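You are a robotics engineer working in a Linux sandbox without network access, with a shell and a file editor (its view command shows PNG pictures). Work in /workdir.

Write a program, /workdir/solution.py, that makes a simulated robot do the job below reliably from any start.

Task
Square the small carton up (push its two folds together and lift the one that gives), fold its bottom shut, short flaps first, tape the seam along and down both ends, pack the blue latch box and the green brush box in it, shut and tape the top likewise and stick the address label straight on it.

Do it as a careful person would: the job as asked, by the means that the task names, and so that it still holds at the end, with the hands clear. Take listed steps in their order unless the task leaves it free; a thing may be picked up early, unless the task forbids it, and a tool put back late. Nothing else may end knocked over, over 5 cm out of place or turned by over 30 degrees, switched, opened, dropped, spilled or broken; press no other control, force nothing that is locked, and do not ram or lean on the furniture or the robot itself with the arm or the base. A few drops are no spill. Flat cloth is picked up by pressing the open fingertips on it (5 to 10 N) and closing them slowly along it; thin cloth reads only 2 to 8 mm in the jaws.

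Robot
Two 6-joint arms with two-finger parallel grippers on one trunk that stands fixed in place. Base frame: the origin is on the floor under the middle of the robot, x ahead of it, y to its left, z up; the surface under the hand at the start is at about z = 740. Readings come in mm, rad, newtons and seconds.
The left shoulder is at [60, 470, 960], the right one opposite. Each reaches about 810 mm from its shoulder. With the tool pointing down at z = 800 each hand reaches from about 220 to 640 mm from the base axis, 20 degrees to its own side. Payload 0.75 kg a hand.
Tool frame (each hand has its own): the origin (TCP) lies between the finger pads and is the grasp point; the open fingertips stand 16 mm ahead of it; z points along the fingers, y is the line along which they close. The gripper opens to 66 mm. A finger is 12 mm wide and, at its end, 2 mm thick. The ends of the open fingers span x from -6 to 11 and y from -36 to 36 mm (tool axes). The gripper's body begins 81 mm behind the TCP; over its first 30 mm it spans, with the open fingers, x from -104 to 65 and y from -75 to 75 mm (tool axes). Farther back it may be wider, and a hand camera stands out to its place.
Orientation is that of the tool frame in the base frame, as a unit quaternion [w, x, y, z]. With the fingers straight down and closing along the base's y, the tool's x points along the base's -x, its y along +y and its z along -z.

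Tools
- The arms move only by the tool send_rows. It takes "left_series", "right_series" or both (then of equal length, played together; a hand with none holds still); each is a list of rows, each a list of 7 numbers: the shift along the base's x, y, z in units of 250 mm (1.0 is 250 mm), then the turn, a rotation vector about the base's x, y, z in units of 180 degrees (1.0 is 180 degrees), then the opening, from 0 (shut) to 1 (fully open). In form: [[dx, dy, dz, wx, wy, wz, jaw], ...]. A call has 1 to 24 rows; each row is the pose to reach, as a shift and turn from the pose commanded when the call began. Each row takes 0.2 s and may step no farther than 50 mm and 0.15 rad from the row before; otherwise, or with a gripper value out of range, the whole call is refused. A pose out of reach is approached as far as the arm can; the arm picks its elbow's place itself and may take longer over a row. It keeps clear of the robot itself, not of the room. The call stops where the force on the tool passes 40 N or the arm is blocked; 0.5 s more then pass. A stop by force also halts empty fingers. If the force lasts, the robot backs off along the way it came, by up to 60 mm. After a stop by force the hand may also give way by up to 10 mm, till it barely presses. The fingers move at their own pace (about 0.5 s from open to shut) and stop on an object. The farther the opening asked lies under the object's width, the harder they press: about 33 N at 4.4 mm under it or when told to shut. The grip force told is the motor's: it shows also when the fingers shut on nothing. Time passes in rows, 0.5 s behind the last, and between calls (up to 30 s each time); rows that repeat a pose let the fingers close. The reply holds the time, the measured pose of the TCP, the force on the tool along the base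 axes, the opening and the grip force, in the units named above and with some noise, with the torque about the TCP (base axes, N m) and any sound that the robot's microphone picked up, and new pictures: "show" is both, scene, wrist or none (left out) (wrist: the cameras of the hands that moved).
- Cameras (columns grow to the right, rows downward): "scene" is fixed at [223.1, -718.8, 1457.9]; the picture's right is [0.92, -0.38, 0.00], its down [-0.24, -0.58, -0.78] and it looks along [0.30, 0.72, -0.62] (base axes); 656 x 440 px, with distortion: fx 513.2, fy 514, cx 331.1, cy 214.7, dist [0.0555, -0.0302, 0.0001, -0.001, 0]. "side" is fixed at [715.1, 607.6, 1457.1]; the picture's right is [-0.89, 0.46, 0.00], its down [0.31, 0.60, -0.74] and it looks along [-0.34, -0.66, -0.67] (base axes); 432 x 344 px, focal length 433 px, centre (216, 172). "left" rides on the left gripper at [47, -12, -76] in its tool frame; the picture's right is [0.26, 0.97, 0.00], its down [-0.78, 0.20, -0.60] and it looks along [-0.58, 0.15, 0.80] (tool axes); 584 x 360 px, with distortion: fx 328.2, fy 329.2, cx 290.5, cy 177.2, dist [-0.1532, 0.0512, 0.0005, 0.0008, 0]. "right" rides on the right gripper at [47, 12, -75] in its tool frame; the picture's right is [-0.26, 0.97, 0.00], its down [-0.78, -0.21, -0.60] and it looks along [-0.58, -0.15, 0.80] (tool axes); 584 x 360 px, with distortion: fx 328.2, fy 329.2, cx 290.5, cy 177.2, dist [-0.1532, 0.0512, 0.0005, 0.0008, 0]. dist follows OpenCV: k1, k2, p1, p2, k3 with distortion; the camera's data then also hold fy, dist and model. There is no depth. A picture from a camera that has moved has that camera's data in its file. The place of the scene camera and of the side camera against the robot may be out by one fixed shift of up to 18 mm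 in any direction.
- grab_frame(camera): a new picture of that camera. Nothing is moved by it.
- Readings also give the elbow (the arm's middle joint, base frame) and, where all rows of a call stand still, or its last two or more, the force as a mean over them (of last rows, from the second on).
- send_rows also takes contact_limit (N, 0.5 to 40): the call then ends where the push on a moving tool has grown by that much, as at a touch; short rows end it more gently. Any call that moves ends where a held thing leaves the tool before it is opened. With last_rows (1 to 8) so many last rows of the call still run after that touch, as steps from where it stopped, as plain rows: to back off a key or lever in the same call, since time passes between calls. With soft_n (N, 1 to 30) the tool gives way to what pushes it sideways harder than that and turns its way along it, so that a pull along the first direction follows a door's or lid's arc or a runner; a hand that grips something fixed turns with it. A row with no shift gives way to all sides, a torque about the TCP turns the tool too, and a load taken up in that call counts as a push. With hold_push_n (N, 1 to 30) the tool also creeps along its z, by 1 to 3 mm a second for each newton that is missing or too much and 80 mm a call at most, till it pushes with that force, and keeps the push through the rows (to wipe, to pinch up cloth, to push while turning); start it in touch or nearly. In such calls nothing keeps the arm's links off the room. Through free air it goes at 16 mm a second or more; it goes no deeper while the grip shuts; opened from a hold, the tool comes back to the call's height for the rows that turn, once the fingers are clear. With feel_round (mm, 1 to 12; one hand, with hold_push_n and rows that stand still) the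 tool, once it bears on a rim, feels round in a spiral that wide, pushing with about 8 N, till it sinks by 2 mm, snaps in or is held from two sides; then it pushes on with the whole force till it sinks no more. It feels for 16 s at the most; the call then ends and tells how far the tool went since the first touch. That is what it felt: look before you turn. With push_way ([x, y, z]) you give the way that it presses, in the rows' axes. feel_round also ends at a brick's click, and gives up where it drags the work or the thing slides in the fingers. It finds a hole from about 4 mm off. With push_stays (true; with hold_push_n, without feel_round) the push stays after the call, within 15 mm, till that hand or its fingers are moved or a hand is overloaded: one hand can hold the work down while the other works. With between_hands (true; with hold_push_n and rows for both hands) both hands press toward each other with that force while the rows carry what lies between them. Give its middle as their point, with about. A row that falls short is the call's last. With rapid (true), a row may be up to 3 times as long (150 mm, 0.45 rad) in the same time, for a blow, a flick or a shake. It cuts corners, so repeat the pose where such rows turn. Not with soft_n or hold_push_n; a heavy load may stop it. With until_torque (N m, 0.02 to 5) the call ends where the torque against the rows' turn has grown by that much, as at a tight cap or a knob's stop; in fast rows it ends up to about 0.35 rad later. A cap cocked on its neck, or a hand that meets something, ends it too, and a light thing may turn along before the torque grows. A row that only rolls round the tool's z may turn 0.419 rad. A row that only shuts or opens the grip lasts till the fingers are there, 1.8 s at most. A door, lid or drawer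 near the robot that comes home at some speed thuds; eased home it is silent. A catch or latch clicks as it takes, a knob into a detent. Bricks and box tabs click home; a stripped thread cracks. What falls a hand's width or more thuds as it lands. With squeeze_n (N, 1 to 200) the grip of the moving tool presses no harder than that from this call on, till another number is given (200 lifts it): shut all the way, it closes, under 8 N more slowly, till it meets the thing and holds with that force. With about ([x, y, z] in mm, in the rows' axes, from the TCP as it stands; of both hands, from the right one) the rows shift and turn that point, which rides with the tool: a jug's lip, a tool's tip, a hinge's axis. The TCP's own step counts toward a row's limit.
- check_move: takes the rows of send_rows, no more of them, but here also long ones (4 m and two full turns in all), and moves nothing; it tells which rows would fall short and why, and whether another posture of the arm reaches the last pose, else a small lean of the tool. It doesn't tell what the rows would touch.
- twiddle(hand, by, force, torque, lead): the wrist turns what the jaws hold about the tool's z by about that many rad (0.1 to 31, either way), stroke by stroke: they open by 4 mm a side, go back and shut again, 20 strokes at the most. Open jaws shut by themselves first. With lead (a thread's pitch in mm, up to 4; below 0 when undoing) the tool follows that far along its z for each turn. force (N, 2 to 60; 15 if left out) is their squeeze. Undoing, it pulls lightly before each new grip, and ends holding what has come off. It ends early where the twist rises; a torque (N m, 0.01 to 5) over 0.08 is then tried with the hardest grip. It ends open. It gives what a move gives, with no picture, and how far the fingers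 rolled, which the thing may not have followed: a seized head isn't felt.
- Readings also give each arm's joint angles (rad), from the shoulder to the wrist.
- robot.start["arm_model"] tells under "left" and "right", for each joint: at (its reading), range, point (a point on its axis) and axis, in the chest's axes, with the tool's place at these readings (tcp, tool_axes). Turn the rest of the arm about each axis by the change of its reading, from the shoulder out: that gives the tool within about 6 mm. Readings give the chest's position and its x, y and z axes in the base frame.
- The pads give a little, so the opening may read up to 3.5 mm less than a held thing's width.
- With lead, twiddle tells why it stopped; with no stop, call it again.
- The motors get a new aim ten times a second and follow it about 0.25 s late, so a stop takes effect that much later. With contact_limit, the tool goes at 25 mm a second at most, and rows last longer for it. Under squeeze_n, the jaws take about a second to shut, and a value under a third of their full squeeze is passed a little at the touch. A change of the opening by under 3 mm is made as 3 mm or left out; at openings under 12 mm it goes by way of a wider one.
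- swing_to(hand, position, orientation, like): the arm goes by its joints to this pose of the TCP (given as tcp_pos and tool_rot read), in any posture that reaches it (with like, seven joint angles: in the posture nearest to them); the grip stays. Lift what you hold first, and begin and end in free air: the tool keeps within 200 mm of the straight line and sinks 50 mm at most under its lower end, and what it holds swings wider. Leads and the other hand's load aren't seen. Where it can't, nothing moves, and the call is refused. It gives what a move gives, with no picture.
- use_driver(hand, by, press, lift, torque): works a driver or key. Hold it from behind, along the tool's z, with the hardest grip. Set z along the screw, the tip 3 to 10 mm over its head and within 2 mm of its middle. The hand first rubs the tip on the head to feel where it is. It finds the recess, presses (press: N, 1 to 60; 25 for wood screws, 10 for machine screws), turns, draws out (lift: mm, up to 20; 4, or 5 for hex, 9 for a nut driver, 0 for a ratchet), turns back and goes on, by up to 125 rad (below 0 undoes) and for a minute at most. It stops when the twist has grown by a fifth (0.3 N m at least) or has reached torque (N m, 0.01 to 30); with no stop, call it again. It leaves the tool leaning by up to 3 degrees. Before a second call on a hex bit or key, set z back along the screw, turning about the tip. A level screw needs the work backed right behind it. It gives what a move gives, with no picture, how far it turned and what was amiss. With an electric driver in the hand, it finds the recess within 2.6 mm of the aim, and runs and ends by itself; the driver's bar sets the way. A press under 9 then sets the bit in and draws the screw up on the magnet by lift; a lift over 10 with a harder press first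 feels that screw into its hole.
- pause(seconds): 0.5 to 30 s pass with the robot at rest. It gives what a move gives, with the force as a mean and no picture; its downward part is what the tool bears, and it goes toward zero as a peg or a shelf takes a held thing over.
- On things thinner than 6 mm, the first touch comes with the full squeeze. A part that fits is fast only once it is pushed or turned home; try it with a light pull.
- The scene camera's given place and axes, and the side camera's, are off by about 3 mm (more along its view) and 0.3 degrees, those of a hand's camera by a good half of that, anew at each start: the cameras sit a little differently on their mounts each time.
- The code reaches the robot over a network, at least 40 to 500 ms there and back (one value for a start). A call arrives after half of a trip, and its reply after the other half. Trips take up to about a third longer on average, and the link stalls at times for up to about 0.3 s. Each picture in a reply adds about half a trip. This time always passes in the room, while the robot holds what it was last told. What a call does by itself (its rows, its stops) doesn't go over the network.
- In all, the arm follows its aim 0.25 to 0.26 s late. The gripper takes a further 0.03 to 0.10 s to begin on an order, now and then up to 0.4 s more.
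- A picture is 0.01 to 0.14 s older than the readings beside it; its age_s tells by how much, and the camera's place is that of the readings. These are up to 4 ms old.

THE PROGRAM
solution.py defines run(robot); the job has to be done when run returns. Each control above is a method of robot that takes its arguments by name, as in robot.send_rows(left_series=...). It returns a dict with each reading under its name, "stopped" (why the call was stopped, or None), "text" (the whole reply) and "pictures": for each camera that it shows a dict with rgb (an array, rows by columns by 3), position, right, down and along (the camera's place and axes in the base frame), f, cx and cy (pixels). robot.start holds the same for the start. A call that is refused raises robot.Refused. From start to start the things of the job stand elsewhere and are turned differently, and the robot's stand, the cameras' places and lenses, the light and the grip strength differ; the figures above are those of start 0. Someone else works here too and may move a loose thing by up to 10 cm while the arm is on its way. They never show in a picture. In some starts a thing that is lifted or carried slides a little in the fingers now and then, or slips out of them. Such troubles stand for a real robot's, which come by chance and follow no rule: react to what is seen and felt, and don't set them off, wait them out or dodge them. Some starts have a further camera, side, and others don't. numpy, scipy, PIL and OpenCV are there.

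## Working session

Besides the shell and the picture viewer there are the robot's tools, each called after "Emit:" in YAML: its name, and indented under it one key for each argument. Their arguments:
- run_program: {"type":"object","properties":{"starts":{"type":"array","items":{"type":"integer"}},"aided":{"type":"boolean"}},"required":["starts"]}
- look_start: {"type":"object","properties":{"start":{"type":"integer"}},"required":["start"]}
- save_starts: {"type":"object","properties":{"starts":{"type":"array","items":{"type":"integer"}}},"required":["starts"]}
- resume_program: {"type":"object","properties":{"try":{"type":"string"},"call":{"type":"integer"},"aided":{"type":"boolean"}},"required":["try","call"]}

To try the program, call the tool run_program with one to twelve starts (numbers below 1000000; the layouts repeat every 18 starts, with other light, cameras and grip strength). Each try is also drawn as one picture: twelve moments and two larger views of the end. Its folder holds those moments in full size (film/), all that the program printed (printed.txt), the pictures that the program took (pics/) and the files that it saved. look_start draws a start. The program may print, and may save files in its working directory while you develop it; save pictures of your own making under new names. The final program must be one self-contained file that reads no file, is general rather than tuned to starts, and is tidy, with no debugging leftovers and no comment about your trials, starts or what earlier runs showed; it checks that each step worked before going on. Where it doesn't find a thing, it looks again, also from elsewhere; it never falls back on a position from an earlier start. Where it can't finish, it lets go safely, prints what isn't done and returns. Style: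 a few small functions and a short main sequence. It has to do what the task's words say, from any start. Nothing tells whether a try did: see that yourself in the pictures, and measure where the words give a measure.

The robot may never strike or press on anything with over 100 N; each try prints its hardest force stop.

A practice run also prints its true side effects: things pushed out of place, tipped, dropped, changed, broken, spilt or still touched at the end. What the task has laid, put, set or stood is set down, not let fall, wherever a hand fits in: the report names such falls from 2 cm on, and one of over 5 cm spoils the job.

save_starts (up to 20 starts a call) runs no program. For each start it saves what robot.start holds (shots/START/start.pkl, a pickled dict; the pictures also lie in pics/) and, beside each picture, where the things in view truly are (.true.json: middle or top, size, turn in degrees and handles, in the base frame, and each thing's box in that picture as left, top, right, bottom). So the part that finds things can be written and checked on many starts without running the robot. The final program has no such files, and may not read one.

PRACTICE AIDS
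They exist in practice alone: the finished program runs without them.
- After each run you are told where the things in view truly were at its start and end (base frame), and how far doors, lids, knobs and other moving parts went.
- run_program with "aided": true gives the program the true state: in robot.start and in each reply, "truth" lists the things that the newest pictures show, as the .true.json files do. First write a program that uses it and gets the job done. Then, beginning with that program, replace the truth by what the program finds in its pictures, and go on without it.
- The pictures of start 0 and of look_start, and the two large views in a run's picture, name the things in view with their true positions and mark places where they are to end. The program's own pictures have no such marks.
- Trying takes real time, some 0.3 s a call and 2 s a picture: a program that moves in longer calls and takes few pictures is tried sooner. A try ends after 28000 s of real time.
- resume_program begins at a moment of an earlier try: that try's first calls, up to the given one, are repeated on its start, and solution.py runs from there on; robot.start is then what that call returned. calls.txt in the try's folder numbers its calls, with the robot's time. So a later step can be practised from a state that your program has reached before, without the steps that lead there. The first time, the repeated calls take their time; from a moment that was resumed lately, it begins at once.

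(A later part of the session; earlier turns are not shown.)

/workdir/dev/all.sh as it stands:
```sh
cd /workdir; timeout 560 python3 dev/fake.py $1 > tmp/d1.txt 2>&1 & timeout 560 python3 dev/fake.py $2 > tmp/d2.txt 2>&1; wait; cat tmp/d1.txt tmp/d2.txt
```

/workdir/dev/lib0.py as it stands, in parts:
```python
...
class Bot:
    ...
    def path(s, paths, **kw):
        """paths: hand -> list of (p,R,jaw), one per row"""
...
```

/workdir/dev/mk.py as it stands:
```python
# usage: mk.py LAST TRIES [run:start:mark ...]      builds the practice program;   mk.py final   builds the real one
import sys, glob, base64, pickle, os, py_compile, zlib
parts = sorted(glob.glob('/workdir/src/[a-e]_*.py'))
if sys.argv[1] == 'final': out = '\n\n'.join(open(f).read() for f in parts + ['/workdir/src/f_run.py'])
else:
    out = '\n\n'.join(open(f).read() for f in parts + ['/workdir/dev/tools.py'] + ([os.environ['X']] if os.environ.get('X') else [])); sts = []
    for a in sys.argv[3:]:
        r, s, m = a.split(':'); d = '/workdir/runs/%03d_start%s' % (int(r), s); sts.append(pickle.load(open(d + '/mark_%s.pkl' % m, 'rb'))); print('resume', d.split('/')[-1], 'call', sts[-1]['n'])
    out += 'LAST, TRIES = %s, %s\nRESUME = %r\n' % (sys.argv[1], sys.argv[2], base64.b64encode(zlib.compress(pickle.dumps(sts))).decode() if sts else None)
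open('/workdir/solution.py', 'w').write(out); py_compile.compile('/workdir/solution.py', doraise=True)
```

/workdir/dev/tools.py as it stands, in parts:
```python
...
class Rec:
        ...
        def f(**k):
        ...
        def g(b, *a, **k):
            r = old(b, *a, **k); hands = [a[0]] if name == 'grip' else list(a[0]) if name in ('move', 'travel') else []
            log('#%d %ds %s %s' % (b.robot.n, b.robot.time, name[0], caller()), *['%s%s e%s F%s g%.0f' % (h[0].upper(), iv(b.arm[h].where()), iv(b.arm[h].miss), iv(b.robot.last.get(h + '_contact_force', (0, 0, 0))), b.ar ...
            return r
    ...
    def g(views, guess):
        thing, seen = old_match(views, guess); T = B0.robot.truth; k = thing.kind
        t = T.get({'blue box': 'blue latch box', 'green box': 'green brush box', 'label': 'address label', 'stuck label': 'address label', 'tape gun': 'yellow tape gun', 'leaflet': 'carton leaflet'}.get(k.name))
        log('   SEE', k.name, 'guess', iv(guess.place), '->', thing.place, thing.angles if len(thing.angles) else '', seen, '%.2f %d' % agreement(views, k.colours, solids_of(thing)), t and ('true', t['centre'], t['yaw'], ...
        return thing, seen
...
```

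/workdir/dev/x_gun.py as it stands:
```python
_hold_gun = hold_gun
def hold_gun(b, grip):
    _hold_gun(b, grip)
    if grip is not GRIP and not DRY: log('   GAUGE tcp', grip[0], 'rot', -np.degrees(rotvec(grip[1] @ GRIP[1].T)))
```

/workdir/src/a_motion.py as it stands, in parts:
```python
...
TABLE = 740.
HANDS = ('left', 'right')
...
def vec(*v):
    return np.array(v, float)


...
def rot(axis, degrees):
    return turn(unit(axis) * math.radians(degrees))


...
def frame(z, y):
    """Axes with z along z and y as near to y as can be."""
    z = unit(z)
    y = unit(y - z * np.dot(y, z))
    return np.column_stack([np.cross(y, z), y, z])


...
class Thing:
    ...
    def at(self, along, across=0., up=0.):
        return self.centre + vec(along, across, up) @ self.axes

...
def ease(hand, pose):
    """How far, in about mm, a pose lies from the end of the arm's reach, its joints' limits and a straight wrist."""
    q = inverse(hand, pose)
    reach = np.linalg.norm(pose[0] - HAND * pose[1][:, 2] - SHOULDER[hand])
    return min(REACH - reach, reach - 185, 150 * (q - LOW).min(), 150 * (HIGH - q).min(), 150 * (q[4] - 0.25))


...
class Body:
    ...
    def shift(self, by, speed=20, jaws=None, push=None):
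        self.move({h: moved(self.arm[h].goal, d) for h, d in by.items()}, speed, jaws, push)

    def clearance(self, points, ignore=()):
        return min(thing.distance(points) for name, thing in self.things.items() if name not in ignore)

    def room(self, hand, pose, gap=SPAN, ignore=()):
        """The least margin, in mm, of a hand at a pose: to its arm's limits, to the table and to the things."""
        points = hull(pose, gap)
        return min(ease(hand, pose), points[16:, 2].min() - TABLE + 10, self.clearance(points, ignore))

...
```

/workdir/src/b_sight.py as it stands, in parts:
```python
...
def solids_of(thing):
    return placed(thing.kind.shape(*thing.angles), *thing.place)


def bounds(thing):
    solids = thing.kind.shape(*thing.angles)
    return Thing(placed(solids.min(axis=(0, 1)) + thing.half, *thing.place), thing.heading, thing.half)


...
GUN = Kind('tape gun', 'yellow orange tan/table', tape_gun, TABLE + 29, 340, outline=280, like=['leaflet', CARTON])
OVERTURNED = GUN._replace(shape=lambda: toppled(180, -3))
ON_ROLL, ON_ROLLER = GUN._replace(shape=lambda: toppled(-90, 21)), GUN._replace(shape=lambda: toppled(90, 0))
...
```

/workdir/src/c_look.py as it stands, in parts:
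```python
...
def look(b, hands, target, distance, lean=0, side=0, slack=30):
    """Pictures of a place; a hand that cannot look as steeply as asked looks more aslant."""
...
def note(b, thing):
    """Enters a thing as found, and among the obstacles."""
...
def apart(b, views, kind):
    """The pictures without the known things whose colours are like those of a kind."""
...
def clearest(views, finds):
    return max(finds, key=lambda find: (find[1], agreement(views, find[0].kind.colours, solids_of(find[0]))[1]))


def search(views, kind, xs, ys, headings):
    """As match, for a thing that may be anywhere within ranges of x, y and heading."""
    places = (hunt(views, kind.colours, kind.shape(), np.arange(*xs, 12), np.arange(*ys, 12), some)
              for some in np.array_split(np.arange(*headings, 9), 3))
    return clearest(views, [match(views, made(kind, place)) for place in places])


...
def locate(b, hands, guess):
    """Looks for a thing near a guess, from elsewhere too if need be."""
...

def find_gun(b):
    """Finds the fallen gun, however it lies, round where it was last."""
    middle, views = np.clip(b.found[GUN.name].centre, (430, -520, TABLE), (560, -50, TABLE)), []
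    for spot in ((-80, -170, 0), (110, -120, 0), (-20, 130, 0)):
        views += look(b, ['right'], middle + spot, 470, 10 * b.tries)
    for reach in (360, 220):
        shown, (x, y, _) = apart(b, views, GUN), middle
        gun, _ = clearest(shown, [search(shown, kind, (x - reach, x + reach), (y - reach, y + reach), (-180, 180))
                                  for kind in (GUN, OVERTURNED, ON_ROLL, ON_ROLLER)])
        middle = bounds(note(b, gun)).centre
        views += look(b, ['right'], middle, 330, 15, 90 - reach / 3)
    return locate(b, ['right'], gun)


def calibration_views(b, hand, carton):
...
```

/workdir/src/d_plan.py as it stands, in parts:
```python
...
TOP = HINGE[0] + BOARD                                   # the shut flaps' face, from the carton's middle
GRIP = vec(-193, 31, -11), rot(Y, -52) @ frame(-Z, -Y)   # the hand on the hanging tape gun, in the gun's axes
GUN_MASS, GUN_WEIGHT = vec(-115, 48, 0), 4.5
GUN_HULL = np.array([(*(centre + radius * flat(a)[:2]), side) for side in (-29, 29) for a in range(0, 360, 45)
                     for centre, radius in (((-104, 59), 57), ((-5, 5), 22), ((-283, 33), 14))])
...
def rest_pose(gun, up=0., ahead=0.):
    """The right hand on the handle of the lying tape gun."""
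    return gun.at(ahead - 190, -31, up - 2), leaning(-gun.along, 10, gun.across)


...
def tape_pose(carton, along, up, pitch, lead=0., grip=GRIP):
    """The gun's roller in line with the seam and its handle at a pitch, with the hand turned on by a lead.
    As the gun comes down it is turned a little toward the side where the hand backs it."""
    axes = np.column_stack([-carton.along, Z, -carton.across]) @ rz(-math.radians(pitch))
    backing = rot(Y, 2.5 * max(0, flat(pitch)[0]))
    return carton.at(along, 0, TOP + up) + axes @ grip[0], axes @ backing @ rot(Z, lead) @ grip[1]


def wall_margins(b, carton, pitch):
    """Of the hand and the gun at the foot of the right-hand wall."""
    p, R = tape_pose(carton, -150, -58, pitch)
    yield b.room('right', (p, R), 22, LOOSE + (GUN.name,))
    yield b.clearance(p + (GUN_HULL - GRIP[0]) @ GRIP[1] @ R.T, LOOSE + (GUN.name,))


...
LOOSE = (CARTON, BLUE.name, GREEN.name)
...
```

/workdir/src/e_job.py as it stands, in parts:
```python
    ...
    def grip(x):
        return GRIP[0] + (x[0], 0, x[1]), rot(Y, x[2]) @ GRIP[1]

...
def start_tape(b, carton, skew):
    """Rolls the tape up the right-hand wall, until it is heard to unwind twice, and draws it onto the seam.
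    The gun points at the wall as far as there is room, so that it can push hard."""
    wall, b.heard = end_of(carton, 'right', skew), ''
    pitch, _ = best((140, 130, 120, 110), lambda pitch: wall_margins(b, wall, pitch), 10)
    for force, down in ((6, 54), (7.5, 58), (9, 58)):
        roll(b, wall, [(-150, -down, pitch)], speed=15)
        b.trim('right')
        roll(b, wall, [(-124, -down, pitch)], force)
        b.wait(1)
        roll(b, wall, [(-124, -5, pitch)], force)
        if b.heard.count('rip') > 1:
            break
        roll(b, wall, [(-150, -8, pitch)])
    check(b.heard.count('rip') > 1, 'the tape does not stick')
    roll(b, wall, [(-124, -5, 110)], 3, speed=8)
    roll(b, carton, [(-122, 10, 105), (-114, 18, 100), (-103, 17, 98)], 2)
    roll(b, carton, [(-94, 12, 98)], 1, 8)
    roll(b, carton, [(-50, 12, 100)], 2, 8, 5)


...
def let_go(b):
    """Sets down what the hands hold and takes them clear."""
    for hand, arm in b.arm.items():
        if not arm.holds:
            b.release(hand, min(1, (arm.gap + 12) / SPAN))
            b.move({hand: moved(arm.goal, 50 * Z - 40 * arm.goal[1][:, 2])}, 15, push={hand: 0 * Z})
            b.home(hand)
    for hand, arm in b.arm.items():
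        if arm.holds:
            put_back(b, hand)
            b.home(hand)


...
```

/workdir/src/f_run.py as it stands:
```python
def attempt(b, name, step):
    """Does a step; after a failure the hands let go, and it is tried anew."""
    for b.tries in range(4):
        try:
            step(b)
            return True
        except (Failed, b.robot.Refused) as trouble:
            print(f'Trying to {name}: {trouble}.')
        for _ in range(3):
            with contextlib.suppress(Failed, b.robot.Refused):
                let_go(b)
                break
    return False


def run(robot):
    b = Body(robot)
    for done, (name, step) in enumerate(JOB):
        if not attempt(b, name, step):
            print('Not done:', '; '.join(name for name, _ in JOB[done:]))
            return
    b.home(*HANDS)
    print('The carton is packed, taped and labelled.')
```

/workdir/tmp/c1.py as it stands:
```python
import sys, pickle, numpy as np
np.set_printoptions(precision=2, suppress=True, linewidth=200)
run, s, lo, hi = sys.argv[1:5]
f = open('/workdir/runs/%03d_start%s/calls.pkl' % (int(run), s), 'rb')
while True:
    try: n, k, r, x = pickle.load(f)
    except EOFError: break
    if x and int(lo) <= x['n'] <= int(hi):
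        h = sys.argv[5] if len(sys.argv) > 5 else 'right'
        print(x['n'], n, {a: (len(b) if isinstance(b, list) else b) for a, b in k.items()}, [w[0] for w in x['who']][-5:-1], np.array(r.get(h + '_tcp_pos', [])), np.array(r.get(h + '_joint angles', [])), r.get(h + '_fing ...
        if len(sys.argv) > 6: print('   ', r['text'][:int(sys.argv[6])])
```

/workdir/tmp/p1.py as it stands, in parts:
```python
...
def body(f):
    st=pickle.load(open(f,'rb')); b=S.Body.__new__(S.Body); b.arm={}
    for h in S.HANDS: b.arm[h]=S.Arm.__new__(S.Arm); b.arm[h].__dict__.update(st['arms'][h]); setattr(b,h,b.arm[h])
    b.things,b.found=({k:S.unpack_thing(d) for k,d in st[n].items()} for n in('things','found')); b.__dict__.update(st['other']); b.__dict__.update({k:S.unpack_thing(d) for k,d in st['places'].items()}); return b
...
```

```bash
cd /workdir; ls runs/059_start85/ runs/059_start85/pics | head -100 | tr '\n' ' '; grep -n "STOP\|FAILED\|look:" runs/059_start85/log.txt | tail -40 | cut -c1-170
```

```text
runs/059_start85/: calls.pkl calls.txt film film.png log.txt mark_1.pkl mark_2.pkl mark_3.pkl mark_4.pkl mark_5.pkl mark_6.pkl mark_7.pkl pics printed.txt solution.py  runs/059_start85/pics: 000_left.json 000_left.png 000_right.json 000_right.png 000_scene.json 000_scene.png 000_side.json 000_side.png 005_right.json 005_right.png 008_right.json 008_right.png 015_left.json 015_left.png 017_left.json 017_left.png 020_left.json 020_left.png 026_left.json 026_left.png 030_left.json 030_left.png 032_left.json 032_left.png 036_left.json 036_left.png 042_left.json 042_left.png 046_left.json 046_left.png 050_left.json 050_left.png 055_right.json 055_right.png 058_right.json 058_right.png 060_right.json 060_right.png 064_right.json 064_right.png 070_right.json 070_right.png 072_right.json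 072_right.png 076_right.json 076_right.png 080_scene.json 080_scene.png 086_left.json 086_left.png 102_scene.json 102_scene.png 118_left.json 118_left.png 122_left.json 122_left.png 142_scene.json 142_scene.png 146_right.json 146_right.png 156_right.json 156_right.png 194_left.json 194_left.png 195_right.json 195_right.png 196_scene.json 196_scene.png 217_left.json 217_left.png 218_right.json 218_right.png 219_scene.json 219_scene.png 237_left.json 237_left.png 238_right.json 238_right.png 239_scene.json 239_scene.png 269_left.json 269_left.png 7:#14 40s t look:751 L(382 -21 1082) e(2 -1 -5) F(6 -9 6) g66 w2 b[0 0 0 0] t[0 0 ? 0] C(445 -55 742) h-90
51:  #76 STOP row 6 (left hand): the force on the tool passed its limit at 41 N (the readings
52:  #77 STOP row 4 (left hand): the force on the tool passed its limit at 40 N (the readings
53:  #78 STOP row 6 (left hand): the force on the tool passed its limit at 40 N (the readings
54:FAILED make room : an arm is blocked
65:#92 287s t look:751 L(555 96 893) e(-2 1 -4) F(3 -1 0) g66 w2 b[0 0 0 0] t[0 ? 0 0]
77:  #107 STOP row 5 (left hand): the force on the tool passed its limit at 40 N (the readings
78:  #108 STOP row 4 (left hand): the force on the tool passed its limit at 40 N (the readings
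86:#117 345s t look:751 R(440 -132 1066) e(-1 -1 -4) F(-3 -3 -5) g66 w2 b[0 0 0 0] t[0 0 0 0] C(445 -55 742) h-90
93:#126 368s t look:751 R(440 -155 1068) e(-1 0 -3) F(-1 -1 -2) g66 w2 b[0 0 0 0] t[0 0 0 0] C(451 -80 742) h-92
123:#160 452s t look:751 L(353 51 1022) e(-1 1 -4) F(2 -1 0) g66 R(288 -127 1023) e(0 -1 -3) F(0 1 0) g66 w92 b[0 0 0 0] t[0 0 ? 0] c(450 -104 819) h87 z[-0.01, 1.0, 0.0]
135:#181 508s t look:751 L(299 27 1119) e(-1 1 -5) F(0 0 -1) g66 R(226 -156 1122) e(-2 -1 -1) F(0 2 0) g64 w89 b[0 0 0 0] t[0 0 0 0] c(375 -101 866) h137 z-1
147:#200 552s t look:751 L(243 -26 1121) e(-1 1 -2) F(1 -2 1) g66 R(270 -218 1124) e(-2 0 0) F(4 2 3) g63 w87 b[0 0 -36 -36] t[0 0 0 0] c(371 -100 866) h137 z-1
160:  #217 STOP row 1 (right hand): the held thing left the tool; the commanded pose is now the
172:#230 619s t look:751 L(372 45 1117) e(-2 1 -5) F(-2 3 -3) g66 R(343 -252 1119) e(0 0 -3) F(2 0 1) g66 w87 b[104 105 -36 -36] t[0 0 1 0] c(370 -98 866) h139 z-1
179:#243 656s t look:751 L(295 32 1121) e(-1 3 -2) F(-2 2 -2) g66 R(269 -216 1121) e(-1 -1 -2) F(0 0 -2) g66 w88 b[97 95 49 50] t[0 0 0 2] c(375 -96 866) h136 z-1
193:#266 718s t look:751 L(384 -67 1124) e(-1 0 -8) F(0 -1 -1) g66 w88 b[97 95 49 50] t[? 0 0 2] c(375 -96 866) h136 z-1
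233:#314 867s t look:751 L(300 32 1116) e(-2 1 -7) F(-1 -1 -2) g66 R(345 -245 1122) e(-1 -1 -2) F(0 1 0) g66 w87 b[96 95 90 90] t[0 0 1 1] c(377 -94 866) h137 z-1
246:#332 921s t look:751 L(381 -64 1125) e(-3 1 -7) F(0 0 0) g66 w87 b[96 95 90 90] t[? 0 1 1] c(377 -95 866) h137 z-1
251:  #342 STOP row 4 (right hand): the held thing left the tool; the commanded pose is now the
253:FAILED the tape gun has slipped out of the right hand
260:#352 981s t look:751 L(301 34 1119) e(0 1 -4) F(-1 0 -1) g66 R(276 -209 1122) e(0 0 -2) F(0 1 -1) g66 w87 b[96 95 90 90] t[1 0 1 2] c(374 -97 866) h137 z-1
264:#356 991s t look:751 R(411 -367 1105) e(1 2 -2) F(-1 0 -2) g66 w87 b[96 95 90 90] t[1 ? ? 2] c(374 -97 866) h137 z-1
265:#358 995s t look:751 R(505 -344 1107) e(1 1 -2) F(3 0 0) g66 w87 b[96 95 90 90] t[1 ? ? 2] c(374 -97 866) h137 z-1
266:#360 998s t look:751 R(399 -139 1106) e(1 -1 -3) F(-2 -2 -3) g66 w87 b[96 95 90 90] t[1 0 1 2] c(374 -97 866) h137 z-1
279:#362 1025s t look:751 R(613 -450 985) e(1 2 -1) F(4 1 0) g66 w87 b[96 95 ? 90] t[1 ? ? ?] c(375 -97 866) h137 z-1
292:#364 1040s t look:751 R(609 -468 984) e(0 1 -3) F(2 1 0) g66 w87 b[96 95 ? 90] t[1 ? ? ?] c(375 -97 866) h137 z-1
293:#366 1044s t look:751 R(666 -483 1004) e(0 1 -2) F(4 0 1) g66 w87 b[96 95 ? ?] t[1 ? ? ?] c(375 -97 866) h137 z-1
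295:FAILED the tape gun has fallen out of reach
302:#375 1068s t look:751 L(302 30 1120) e(0 0 -3) F(2 0 -1) g66 R(276 -211 1123) e(0 1 -1) F(2 1 2) g66 w87 b[96 95 90 90] t[1 0 1 2] c(374 -97 866) h137 z-1
306:#380 1082s t look:751 R(425 -687 1106) e(-1 3 -2) F(1 -1 0) g66 w87 b[? 95 ? ?] t[? ? ? ?] c(374 -98 866) h136 z-1
307:#382 1085s t look:751 R(520 -659 1107) e(0 3 -2) F(2 -1 1) g66 w87 b[? 95 ? ?] t[? ? ? ?] c(374 -98 866) h136 z-1
308:#384 1089s t look:751 R(485 -386 1108) e(0 2 1) F(3 0 4) g66 w87 b[96 95 90 90] t[1 ? ? ?] c(375 -97 866) h137 z-1
321:#386 1117s t look:751 R(607 -706 1009) e(0 1 -3) F(-3 0 -3) g66 w87 b[? 95 ? ?] t[? ? ? ?] c(374 -98 866) h136 z-1
334:#388 1135s t look:751 R(588 -694 1009) e(6 14 -3) F(12 1 2) g66 w87 b[? 95 ? ?] t[? ? ? ?] c(374 -98 866) h136 z-1
335:  #390 STOP row 8 (right hand): the arm was blocked (hand on something outside); the comman
336:  #391 STOP row 8 (right hand): the arm was blocked (hand on something outside); the comman
337:  #392 STOP row 15 (right hand): the arm was blocked (hand on something outside); the comma
338:FAILED an arm is blocked
345:#400 1170s t look:751 L(301 31 1120) e(0 1 -3) F(-1 -1 -2) g66 R(275 -215 1122) e(0 -3 -2) F(0 1 0) g66 w87 b[96 95 90 90] t[1 0 1 2] c(374 -97 866) h137 z-1
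```

View /workdir/runs/059_start85/pics/239_scene.png

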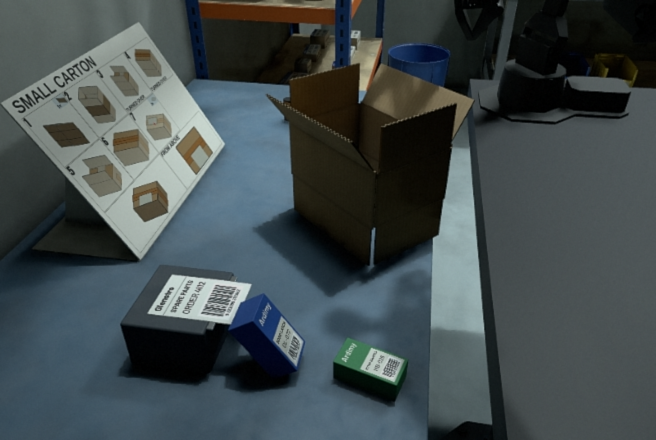

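```bash
cd /workdir; ls runs/059_start85/pics | grep png | tail -30 | tr '\n' ' '; python3 - <<'E'
import cv2,glob,numpy as np
fs=[f for f in sorted(glob.glob('runs/059_start85/pics/*_right.png')) if 380<=int(f.split('/')[-1][:3])<=392]
print(fs)
im=[cv2.imread(f) for f in fs][:4]+[cv2.resize(cv2.imread('runs/059_start85/pics/000_side.png'),(584,360))]*2
cv2.imwrite('tmp/a.png',np.vstack([np.hstack(im[i:i+2]) for i in (0,2,4)]))
E
```

```text
239_scene.png 269_left.png 270_right.png 283_left.png 284_right.png 285_scene.png 292_right.png 307_left.png 359_left.png 360_right.png 364_right.png 378_left.png 399_left.png 400_right.png 403_right.png 405_right.png 407_right.png 410_right.png 412_right.png 414_right.png 423_left.png 424_right.png 429_right.png 431_right.png 433_right.png 435_right.png 437_right.png 450_left.png 451_right.png 452_scene.png []Traceback (most recent call last):
  File "<stdin>", line 5, in <module>
    return _nx.concatenate(arrs, 1, dtype=dtype, casting=casting)
           ~~~~~~~~~~~~~~~^^^^^^^^^^^^^^^^^^^^^^^^^^^^^^^^^^^^^^^
ValueError: need at least one array to concatenate
```

```bash
cd /workdir; python3 - <<'E'
import cv2,glob,numpy as np
im=[cv2.imread('runs/059_start85/pics/%s_right.png'%n) for n in ('429','431','435','437')]
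cv2.imwrite('tmp/a.png',np.vstack([np.hstack(im[i:i+2]) for i in (0,2)]))
E
python3 tmp/c1.py 59 85 386 393 right | cut -c1-200
```

```text
386 send_rows {'right_series': 15} ['g', 'travel', 'play', 'send'] [ 602.1 -704.3 1028.2] [-0.45  0.39  0.    1.29  0.18  0.81  2.27] 65.9 0.1 None
387 grab_frame {'camera': 'right'} ['right_gun', 'find_gun', 'look', 'snap'] [] [] None None None
388 send_rows {'right_series': 10} ['g', 'travel', 'play', 'send'] [ 582.8 -696.1 1029. ] [-0.54  0.36  0.    1.33  0.48  0.9   1.73] 65.9 0.1 None
389 grab_frame {'camera': 'right'} ['right_gun', 'find_gun', 'look', 'snap'] [] [] None None None
390 send_rows {'right_series': 9} ['g', 'travel', 'play', 'send'] [ 591.7 -683.  1035.4] [-0.55  0.36  0.    1.36  0.66  0.89  1.8 ] 65.9 0.0 stopped in row 8 (right hand): the arm was blocked (hand o
391 send_rows {'right_series': 10} ['g', 'travel', 'play', 'send'] [ 593.2 -683.1 1036.9] [-0.55  0.37  0.    1.34  0.68  0.9   1.81] 65.9 0.1 stopped in row 8 (right hand): the arm was blocked (hand 
392 send_rows {'right_series': 17} ['g', 'travel', 'play', 'send'] [ 592.4 -683.6 1035.4] [-0.55  0.37  0.    1.35  0.67  0.9   1.8 ] 65.9 0.1 stopped in row 15 (right hand): the arm was blocked (hand
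393 send_rows {'left_series': 4} ['let_go', 'release', 'g', 'grip'] [ 592.5 -683.8 1035.3] [-0.55  0.37  0.    1.35  0.67  0.9   1.8 ] 65.9 0.1 None
```

View /workdir/tmp/a.png

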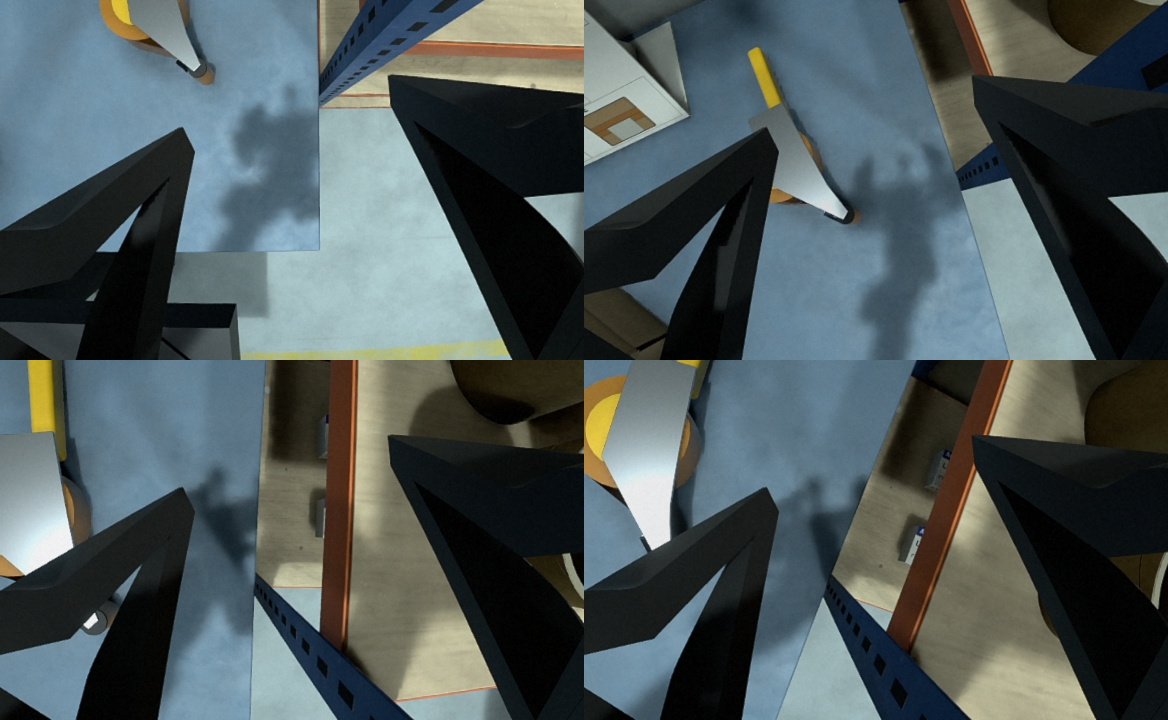

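```bash
cd /workdir; python3 - <<'E'
import sys; sys.path.insert(0,'/workdir/dev'); from ed import *
sub(D,"return gun.at(ahead - 190, -31, up - 2)","return gun.at(ahead - 190, -31, up + 2)")
sub(D,"GRIP = vec(-193, 31, -11), rot(Y, -52) @ frame(-Z, -Y)   #","GRIP = vec(-195, 31, -8), rot(Y, -53) @ frame(-Z, -Y)    #")
fn(D,'wall_margins','''def wall_margins(b, carton, pitch, grip=GRIP):
    """Of the hand and the gun at the foot of the right-hand wall; stretched right out, the arm cannot bear the gun."""
    p, R = tape_pose(carton, -150, -58, pitch, 0, grip)
    yield ease('right', (p, R)) - 15
    yield b.room('right', (p, R), 22, LOOSE + (GUN.name,))
    yield b.clearance(p + (GUN_HULL - grip[0]) @ grip[1] @ R.T, LOOSE + (GUN.name,))
''')
sub(E_,"lambda pitch: wall_margins(b, wall, pitch), 10)","lambda pitch: wall_margins(b, wall, pitch, b.grasp), 10)")
sub(E_,'''    """Sets down what the hands hold and takes them clear."""
''','''    """Stops pushing, sets down what the hands hold and takes them clear."""
    b.shift({h: 0 * Z for h in HANDS}, push={h: 0 * Z for h in HANDS})
''')
fn(C,'find_gun','''def find_gun(b):
    """Finds the fallen gun, however it lies, round where it was last but not far beyond where it belongs."""
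    limit = solids_of(b.fallen[GUN.name])[..., 1].min() - 40
    middle, views = np.clip(b.found[GUN.name].centre, (430, limit + 220, TABLE), (560, -50, TABLE)), []
    for spot in ((-80, -170, 0), (110, -120, 0), (-20, 130, 0)):
        views += look(b, ['right'], middle + spot, 470, 10 * b.tries)
    for reach in (360, 220):
        shown, (x, y, _) = apart(b, views, GUN), middle
        gun, _ = clearest(shown, [search(shown, kind, (x - reach, x + reach), (max(limit, y - reach), y + reach), (-180, 180))
                                  for kind in (GUN, OVERTURNED, ON_ROLL, ON_ROLLER)])
        middle = bounds(note(b, gun)).centre
        views += look(b, ['right'], middle, 330, 15, 90 - reach / 3)
    return locate(b, ['right'], gun)
''')
E
grep -n "GRIP = " src/d_plan.py; python3 dev/mk.py 15 4; cat > tmp/p6.py <<'E'
import sys; sys.path.insert(0,'tmp'); from p1 import *
import numpy as np
seen=set()
for f in sorted(glob.glob('runs/05[789]_start*/mark_1.pkl'),key=lambda f:int(f.split('start')[1].split('/')[0])%18):
    s=int(f.split('start')[1].split('/')[0])
    if s%18 in seen: continue
    seen.add(s%18); b=body(f); g=b.found[S.GUN.name]
    print('L%2d'%(s%18),g.place.round(),S.solids_of(g)[...,1].min().round(),b.front,b.edge,b.found['leaflet'].place.round())
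E
python3 tmp/p6.py
```

```text
6:GRIP = vec(-195, 31, -8), rot(Y, -53) @ frame(-Z, -Y)    # the hand on the hanging tape gun, in the gun's axes
L 0 [ 569. -421.   36.] -574.0 196 468 [ 777. -149.  -91.]
L 1 [ 597. -568.   -5.] -553.0 244 472 [ 749. -124.  -86.]
L 2 [ 616. -666.   38.] -828.0 192 216 [ 759. -363.  -92.]
L 3 [ 609. -533.    3.] -533.0 180 468 [ 703. -115.  -95.]
L 4 [ 674. -618.   23.] -710.0 296 316 [ 866. -350.  -89.]
L 5 [ 666. -503.    5.] -506.0 240 464 [ 774. -124.  -88.]
L 6 [ 613. -552.   18.] -622.0 248 364 [ 762. -164.  -99.]
L 7 [ 555. -548.   28.] -667.0 188 316 [ 717. -306.  -86.]
L 8 [ 617. -536.  -10.] -514.0 248 464 [ 775. -185.  -93.]
L 9 [ 637. -612.   -8.] -593.0 252 368 [ 799. -303.  -92.]
L10 [ 707. -728.  -10.] -705.0 240 268 [ 761. -304. -105.]
L11 [ 661. -540.   10.] -567.0 244 464 [748. -99. -89.]
L12 [ 551. -586.   10.] -614.0 192 360 [ 762. -155.  -90.]
L13 [ 601. -498.   11.] -533.0 244 460 [ 810. -136.  -91.]
L14 [ 669. -538.   22.] -628.0 248 316 [ 826. -333.  -90.]
L15 [ 606. -497.   11.] -529.0 248 464 [ 814. -135.  -91.]
L16 [ 652. -524.   11.] -558.0 244 368 [ 803. -180.  -86.]
L17 [ 672. -500.   22.] -591.0 296 416 [ 844. -269.  -79.]
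```

```bash
cd /workdir; python3 - <<'E'
import sys; sys.path.insert(0,'/workdir/dev'); from ed import *
sub(C,".min() - 40\n",".min() - 70\n"); sub(C,"limit + 220","limit + 250")
E
X=dev/x_gun.py python3 dev/mk.py 15 4; bash dev/all.sh 0,13 2,7 | tail -30
```

```text
0 1214 s, 415 calls W [ 390. -105.  137.] P [350. -35.] 8:turn_over1836:r tape gun=5 14:peel_label1867:l feeder=2
13 1152 s, 394 calls W [ 390. -105.  137.] P [340. -35.] 2:raise_fold1422:l feeder=2 14:peel_label1867:l feeder=2
2 1220 s, 412 calls W [ 320. -115.  144.] P [320. -55.] 3:stand_up1483:rplinth=2 8:turn_over1841:lq4=1 8:turn_over1841:lq6=1 13:hold_down1721:lplinth=2 14:peel_label1867:r feeder=8 14:stick_label1905:lreach=2
7 1187 s, 405 calls W [ 330. -145.  144.] P [310. -75.] 2:raise_fold1422:l feeder=6 2:raise_fold1424:l feeder=7 2:raise_fold1426:l feeder=5 3:stand_up1483:rplinth=4 3:stand_up1484:rplinth=4 3:stand_up1488:rplinth=1 5:fold_short_flaps1560:lreach=2 8:turn_over1841:lq4=1 8:turn_over1841:lq6=1 10:set_box1302:lreach=0 10:set_box1310:lreach=0 14:peel_label1867:l feeder=2 14:stick_label1899:lplinth=2
```

Emit:
run_program:
  starts: [92,93,94,95,96,97,100,102,103,105,107,108]
  aided: true

```text
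start 92: the program ran to its end; ended at 1878 s after 726 calls; force stops 0; side effects: none; picture: runs/060_start92/film.png
truly, at the start (base frame, mm): small carton middle [437.0, -281.0, 742.0], turned -90.0 degrees; blue latch box middle [279.0, -82.0, 760.0], turned -36.0 degrees; small carton inside top [393.0, -281.0, 818.0], turned -90.0 degrees; green brush box middle [351.0, 115.0, 756.0], turned 119.0 degrees; address label middle [537.0, -43.0, 815.0], turned -59.0 degrees; small carton front bottom flap middle [349.0, -281.0, 742.0], turned to 0.0 degrees (shut 90.0, open 0.0); small carton left bottom flap middle [352.0, -246.0, 748.0], turned to 0.0 degrees (shut 90.0, open 0.0); small carton back bottom flap middle [349.0, -431.0, 751.0], turned to 0.0 degrees (shut 90.0, open 0.0); small carton right bottom flap middle [353.0, -466.0, 744.0], turned to -0.0 degrees (shut 90.0, open 0.0); small carton left wall middle [437.0, -246.0, 748.0], turned to 2.0 degrees (shut 90.0, open 0.0); small carton back wall middle [438.0, -431.0, 751.0], turned to 178.0 degrees (shut 90.0, open 0.0); label feeder middle [559.0, -30.0, 777.0], turned -59.0 degrees; small carton right wall middle [438.0, -466.0, 744.0], turned to 2.0 degrees (shut 90.0, open 0.0); small carton left top flap middle [522.0, -245.0, 748.0], turned to 0.0 degrees (shut 90.0, open 0.0); small carton front top flap middle [526.0, -280.0, 742.0], turned to 0.0 degrees (shut 90.0, open 0.0); small carton back top flap middle [527.0, -430.0, 751.0], turned to 0.0 degrees (shut 90.0, open 0.0)
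truly, at the end (base frame, mm): small carton middle [284.0, -187.0, 792.0], turned 141.0 degrees; blue latch box middle [361.0, -87.0, 767.0], turned 51.0 degrees; small carton inside top [332.0, -128.0, 748.0], turned 141.0 degrees; green brush box middle [327.0, -122.0, 763.0], turned -130.0 degrees; address label middle [298.0, -152.0, 845.0], turned 51.0 degrees; small carton front top flap middle [308.0, -158.0, 843.0], turned to 90.2 degrees (shut 90.0, open 0.0); small carton left top flap middle [386.0, -174.0, 837.0], turned to 93.3 degrees (shut 90.0, open 0.0); small carton left wall middle [416.0, -197.0, 792.0], turned to 87.5 degrees (shut 90.0, open 0.0); small carton back top flap middle [352.0, -94.0, 843.0], turned to 89.7 degrees (shut 90.0, open 0.0); small carton left bottom flap middle [386.0, -174.0, 745.0], turned to 89.7 degrees (shut 90.0, open 0.0); small carton right top flap middle [274.0, -78.0, 837.0], turned to 93.0 degrees (shut 90.0, open 0.0); small carton front bottom flap middle [308.0, -158.0, 742.0], turned to 90.0 degrees (shut 90.0, open 0.0); small carton back wall middle [376.0, -65.0, 792.0], turned to 92.5 degrees (shut 90.0, open 0.0); small carton back bottom flap middle [352.0, -94.0, 742.0], turned to 90.0 degrees (shut 90.0, open 0.0); small carton right wall middle [243.0, -55.0, 792.0], turned to 87.5 degrees (shut 90.0, open 0.0)
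truly, parts that move: small carton front bottom flap turns from 90 (shut) to 0 (open) degrees: 0 at the start, -66 to 90.4 on the way, 90 at the end; small carton left bottom flap turns from 90 (shut) to 0 (open) degrees: 0 at the start, 0 to 162.7 on the way, 89.7 at the end; small carton back bottom flap turns from 90 (shut) to 0 (open) degrees: 0 at the start, -68.2 to 90.4 on the way, 90 at the end; small carton right bottom flap turns from 90 (shut) to 0 (open) degrees: -0 at the start, -4.8 to 160.5 on the way, 89.7 at the end; small carton left wall turns from 90 (shut) to 0 (open) degrees: 2 at the start, 2 to 135 on the way, 87.5 at the end; small carton back wall turns from 90 (shut) to 0 (open) degrees: 178 at the start, 45 to 178 on the way, 92.5 at the end; small carton right wall turns from 90 (shut) to 0 (open) degrees: 2 at the start, 2 to 135 on the way, 87.5 at the end; small carton left top flap turns from 90 (shut) to 0 (open) degrees: 0 at the start, 0 to 162 on the way, 93.3 at the end

start 93: the program ran to its end; ended at 1547 s after 560 calls; force stops 0; side effects: none; picture: runs/060_start93/film.png
truly, at the start (base frame, mm): small carton middle [392.0, -154.0, 742.0], turned -72.0 degrees; blue latch box middle [308.0, 186.0, 760.0], turned 28.0 degrees; small carton inside top [350.0, -168.0, 818.0], turned -72.0 degrees; green brush box middle [290.0, 360.0, 756.0], turned -15.0 degrees; address label middle [469.0, 243.0, 815.0], turned -83.0 degrees; label feeder middle [495.0, 246.0, 777.0], turned -83.0 degrees; small carton left bottom flap middle [301.0, -148.0, 748.0], turned to 0.0 degrees (shut 90.0, open 0.0); small carton left wall middle [381.0, -121.0, 748.0], turned to 2.0 degrees (shut 90.0, open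 0.0); small carton front bottom flap middle [308.0, -182.0, 742.0], turned to 0.0 degrees (shut 90.0, open 0.0); small carton left top flap middle [462.0, -94.0, 748.0], turned to 0.0 degrees (shut 90.0, open 0.0); small carton front top flap middle [477.0, -126.0, 742.0], turned to 0.0 degrees (shut 90.0, open 0.0); small carton back bottom flap middle [355.0, -324.0, 751.0], turned to 0.0 degrees (shut 90.0, open 0.0); small carton back wall middle [440.0, -296.0, 751.0], turned to 178.0 degrees (shut 90.0, open 0.0); small carton back top flap middle [524.0, -268.0, 751.0], turned to 0.0 degrees (shut 90.0, open 0.0); carton leaflet middle [703.0, -119.0, 873.0], turned -95.0 degrees
truly, at the end (base frame, mm): small carton middle [318.0, -155.0, 793.0], turned 134.0 degrees; blue latch box middle [394.0, -74.0, 767.0], turned 43.0 degrees; small carton inside top [373.0, -101.0, 748.0], turned 134.0 degrees; green brush box middle [342.0, -122.0, 763.0], turned 44.0 degrees; address label middle [396.0, -75.0, 845.0], turned -135.0 degrees; small carton front top flap middle [345.0, -128.0, 843.0], turned to 90.1 degrees (shut 90.0, open 0.0); small carton left top flap middle [421.0, -153.0, 838.0], turned to 92.4 degrees (shut 90.0, open 0.0); label feeder middle [495.0, 246.0, 777.0], turned -83.0 degrees; small carton left wall middle [449.0, -179.0, 792.0], turned to 87.8 degrees (shut 90.0, open 0.0); yellow tape gun middle [472.0, -501.0, 769.0], turned 3.0 degrees; small carton back top flap middle [397.0, -70.0, 843.0], turned to 90.4 degrees (shut 90.0, open 0.0); small carton left bottom flap middle [421.0, -153.0, 746.0], turned to 89.7 degrees (shut 90.0, open 0.0); small carton front bottom flap middle [345.0, -128.0, 742.0], turned to 89.9 degrees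 (shut 90.0, open 0.0); small carton right top flap middle [320.0, -45.0, 836.0], turned to 94.2 degrees (shut 90.0, open 0.0); small carton back wall middle [424.0, -44.0, 792.0], turned to 92.2 degrees (shut 90.0, open 0.0); small carton back bottom flap middle [397.0, -70.0, 742.0], turned to 89.9 degrees (shut 90.0, open 0.0)
truly, parts that move: small carton left bottom flap turns from 90 (shut) to 0 (open) degrees: 0 at the start, 0 to 162.8 on the way, 89.7 at the end; small carton left wall turns from 90 (shut) to 0 (open) degrees: 2 at the start, 2 to 135 on the way, 87.8 at the end; small carton front bottom flap turns from 90 (shut) to 0 (open) degrees: 0 at the start, -64.5 to 90.5 on the way, 89.9 at the end; small carton left top flap turns from 90 (shut) to 0 (open) degrees: 0 at the start, 0 to 162.2 on the way, 92.4 at the end; small carton front top flap turns from 90 (shut) to 0 (open) degrees: 0 at the start, -65.6 to 90.4 on the way, 90.1 at the end; small carton back bottom flap turns from 90 (shut) to 0 (open) degrees: 0 at the start, -66.4 to 90.4 on the way, 89.9 at the end; small carton back wall turns from 90 (shut) to 0 (open) degrees: 178 at the start, 45 to 178 on the way, 92.2 at the end; small carton back top flap turns from 90 (shut) to 0 (open) degrees: 0 at the start, -65.3 to 90.5 on the way, 90.4 at the end

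start 94: the program ran to its end; ended at 1634 s after 654 calls; force stops 0; side effects: none; picture: runs/060_start94/film.png
truly, at the start (base frame, mm): small carton middle [553.0, -235.0, 742.0], turned -115.0 degrees; blue latch box middle [407.0, -2.0, 760.0], turned 99.0 degrees; small carton inside top [512.0, -216.0, 818.0], turned -115.0 degrees; green brush box middle [372.0, 112.0, 756.0], turned 62.0 degrees; address label middle [562.0, 138.0, 815.0], turned -95.0 degrees; small carton front bottom flap middle [472.0, -197.0, 742.0], turned to 0.0 degrees (shut 90.0, open 0.0); small carton left bottom flap middle [490.0, -167.0, 748.0], turned to 0.0 degrees (shut 90.0, open 0.0); small carton back bottom flap middle [409.0, -333.0, 751.0], turned to 0.0 degrees (shut 90.0, open 0.0); small carton left wall middle [567.0, -203.0, 748.0], turned to 2.0 degrees (shut 90.0, open 0.0); small carton back wall middle [490.0, -371.0, 751.0], turned to 178.0 degrees (shut 90.0, open 0.0); small carton left top flap middle [645.0, -239.0, 748.0], turned to 0.0 degrees (shut 90.0, open 0.0); small carton front top flap middle [633.0, -272.0, 742.0], turned to 0.0 degrees (shut 90.0, open 0.0); small carton back top flap middle [570.0, -408.0, 751.0], turned to 0.0 degrees (shut 90.0, open 0.0); label feeder middle [588.0, 136.0, 777.0], turned -95.0 degrees
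truly, at the end (base frame, mm): small carton middle [341.0, -155.0, 793.0], turned 134.0 degrees; blue latch box middle [415.0, -74.0, 767.0], turned 44.0 degrees; green brush box middle [365.0, -122.0, 763.0], turned -136.0 degrees; address label middle [423.0, -79.0, 845.0], turned -135.0 degrees; small carton front top flap middle [368.0, -128.0, 843.0], turned to 90.1 degrees (shut 90.0, open 0.0); small carton left top flap middle [444.0, -154.0, 836.0], turned to 94.4 degrees (shut 90.0, open 0.0); small carton left wall middle [472.0, -180.0, 792.0], turned to 87.6 degrees (shut 90.0, open 0.0); small carton back top flap middle [420.0, -71.0, 843.0], turned to 90.4 degrees (shut 90.0, open 0.0); small carton front bottom flap middle [368.0, -128.0, 742.0], turned to 89.9 degrees (shut 90.0, open 0.0); small carton left bottom flap middle [444.0, -154.0, 746.0], turned to 89.7 degrees (shut 90.0, open 0.0); small carton right top flap middle [344.0, -45.0, 836.0], turned to 94.5 degrees (shut 90.0, open 0.0); small carton right wall middle [317.0, -19.0, 792.0], turned to 87.6 degrees (shut 90.0, open 0.0); small carton back wall middle [447.0, -44.0, 792.0], turned to 92.4 degrees (shut 90.0, open 0.0); small carton back bottom flap middle [420.0, -71.0, 742.0], turned to 89.9 degrees (shut 90.0, open 0.0); yellow tape gun middle [532.0, -636.0, 769.0], turned 21.0 degrees; label feeder middle [588.0, 135.0, 777.0], turned -94.0 degrees
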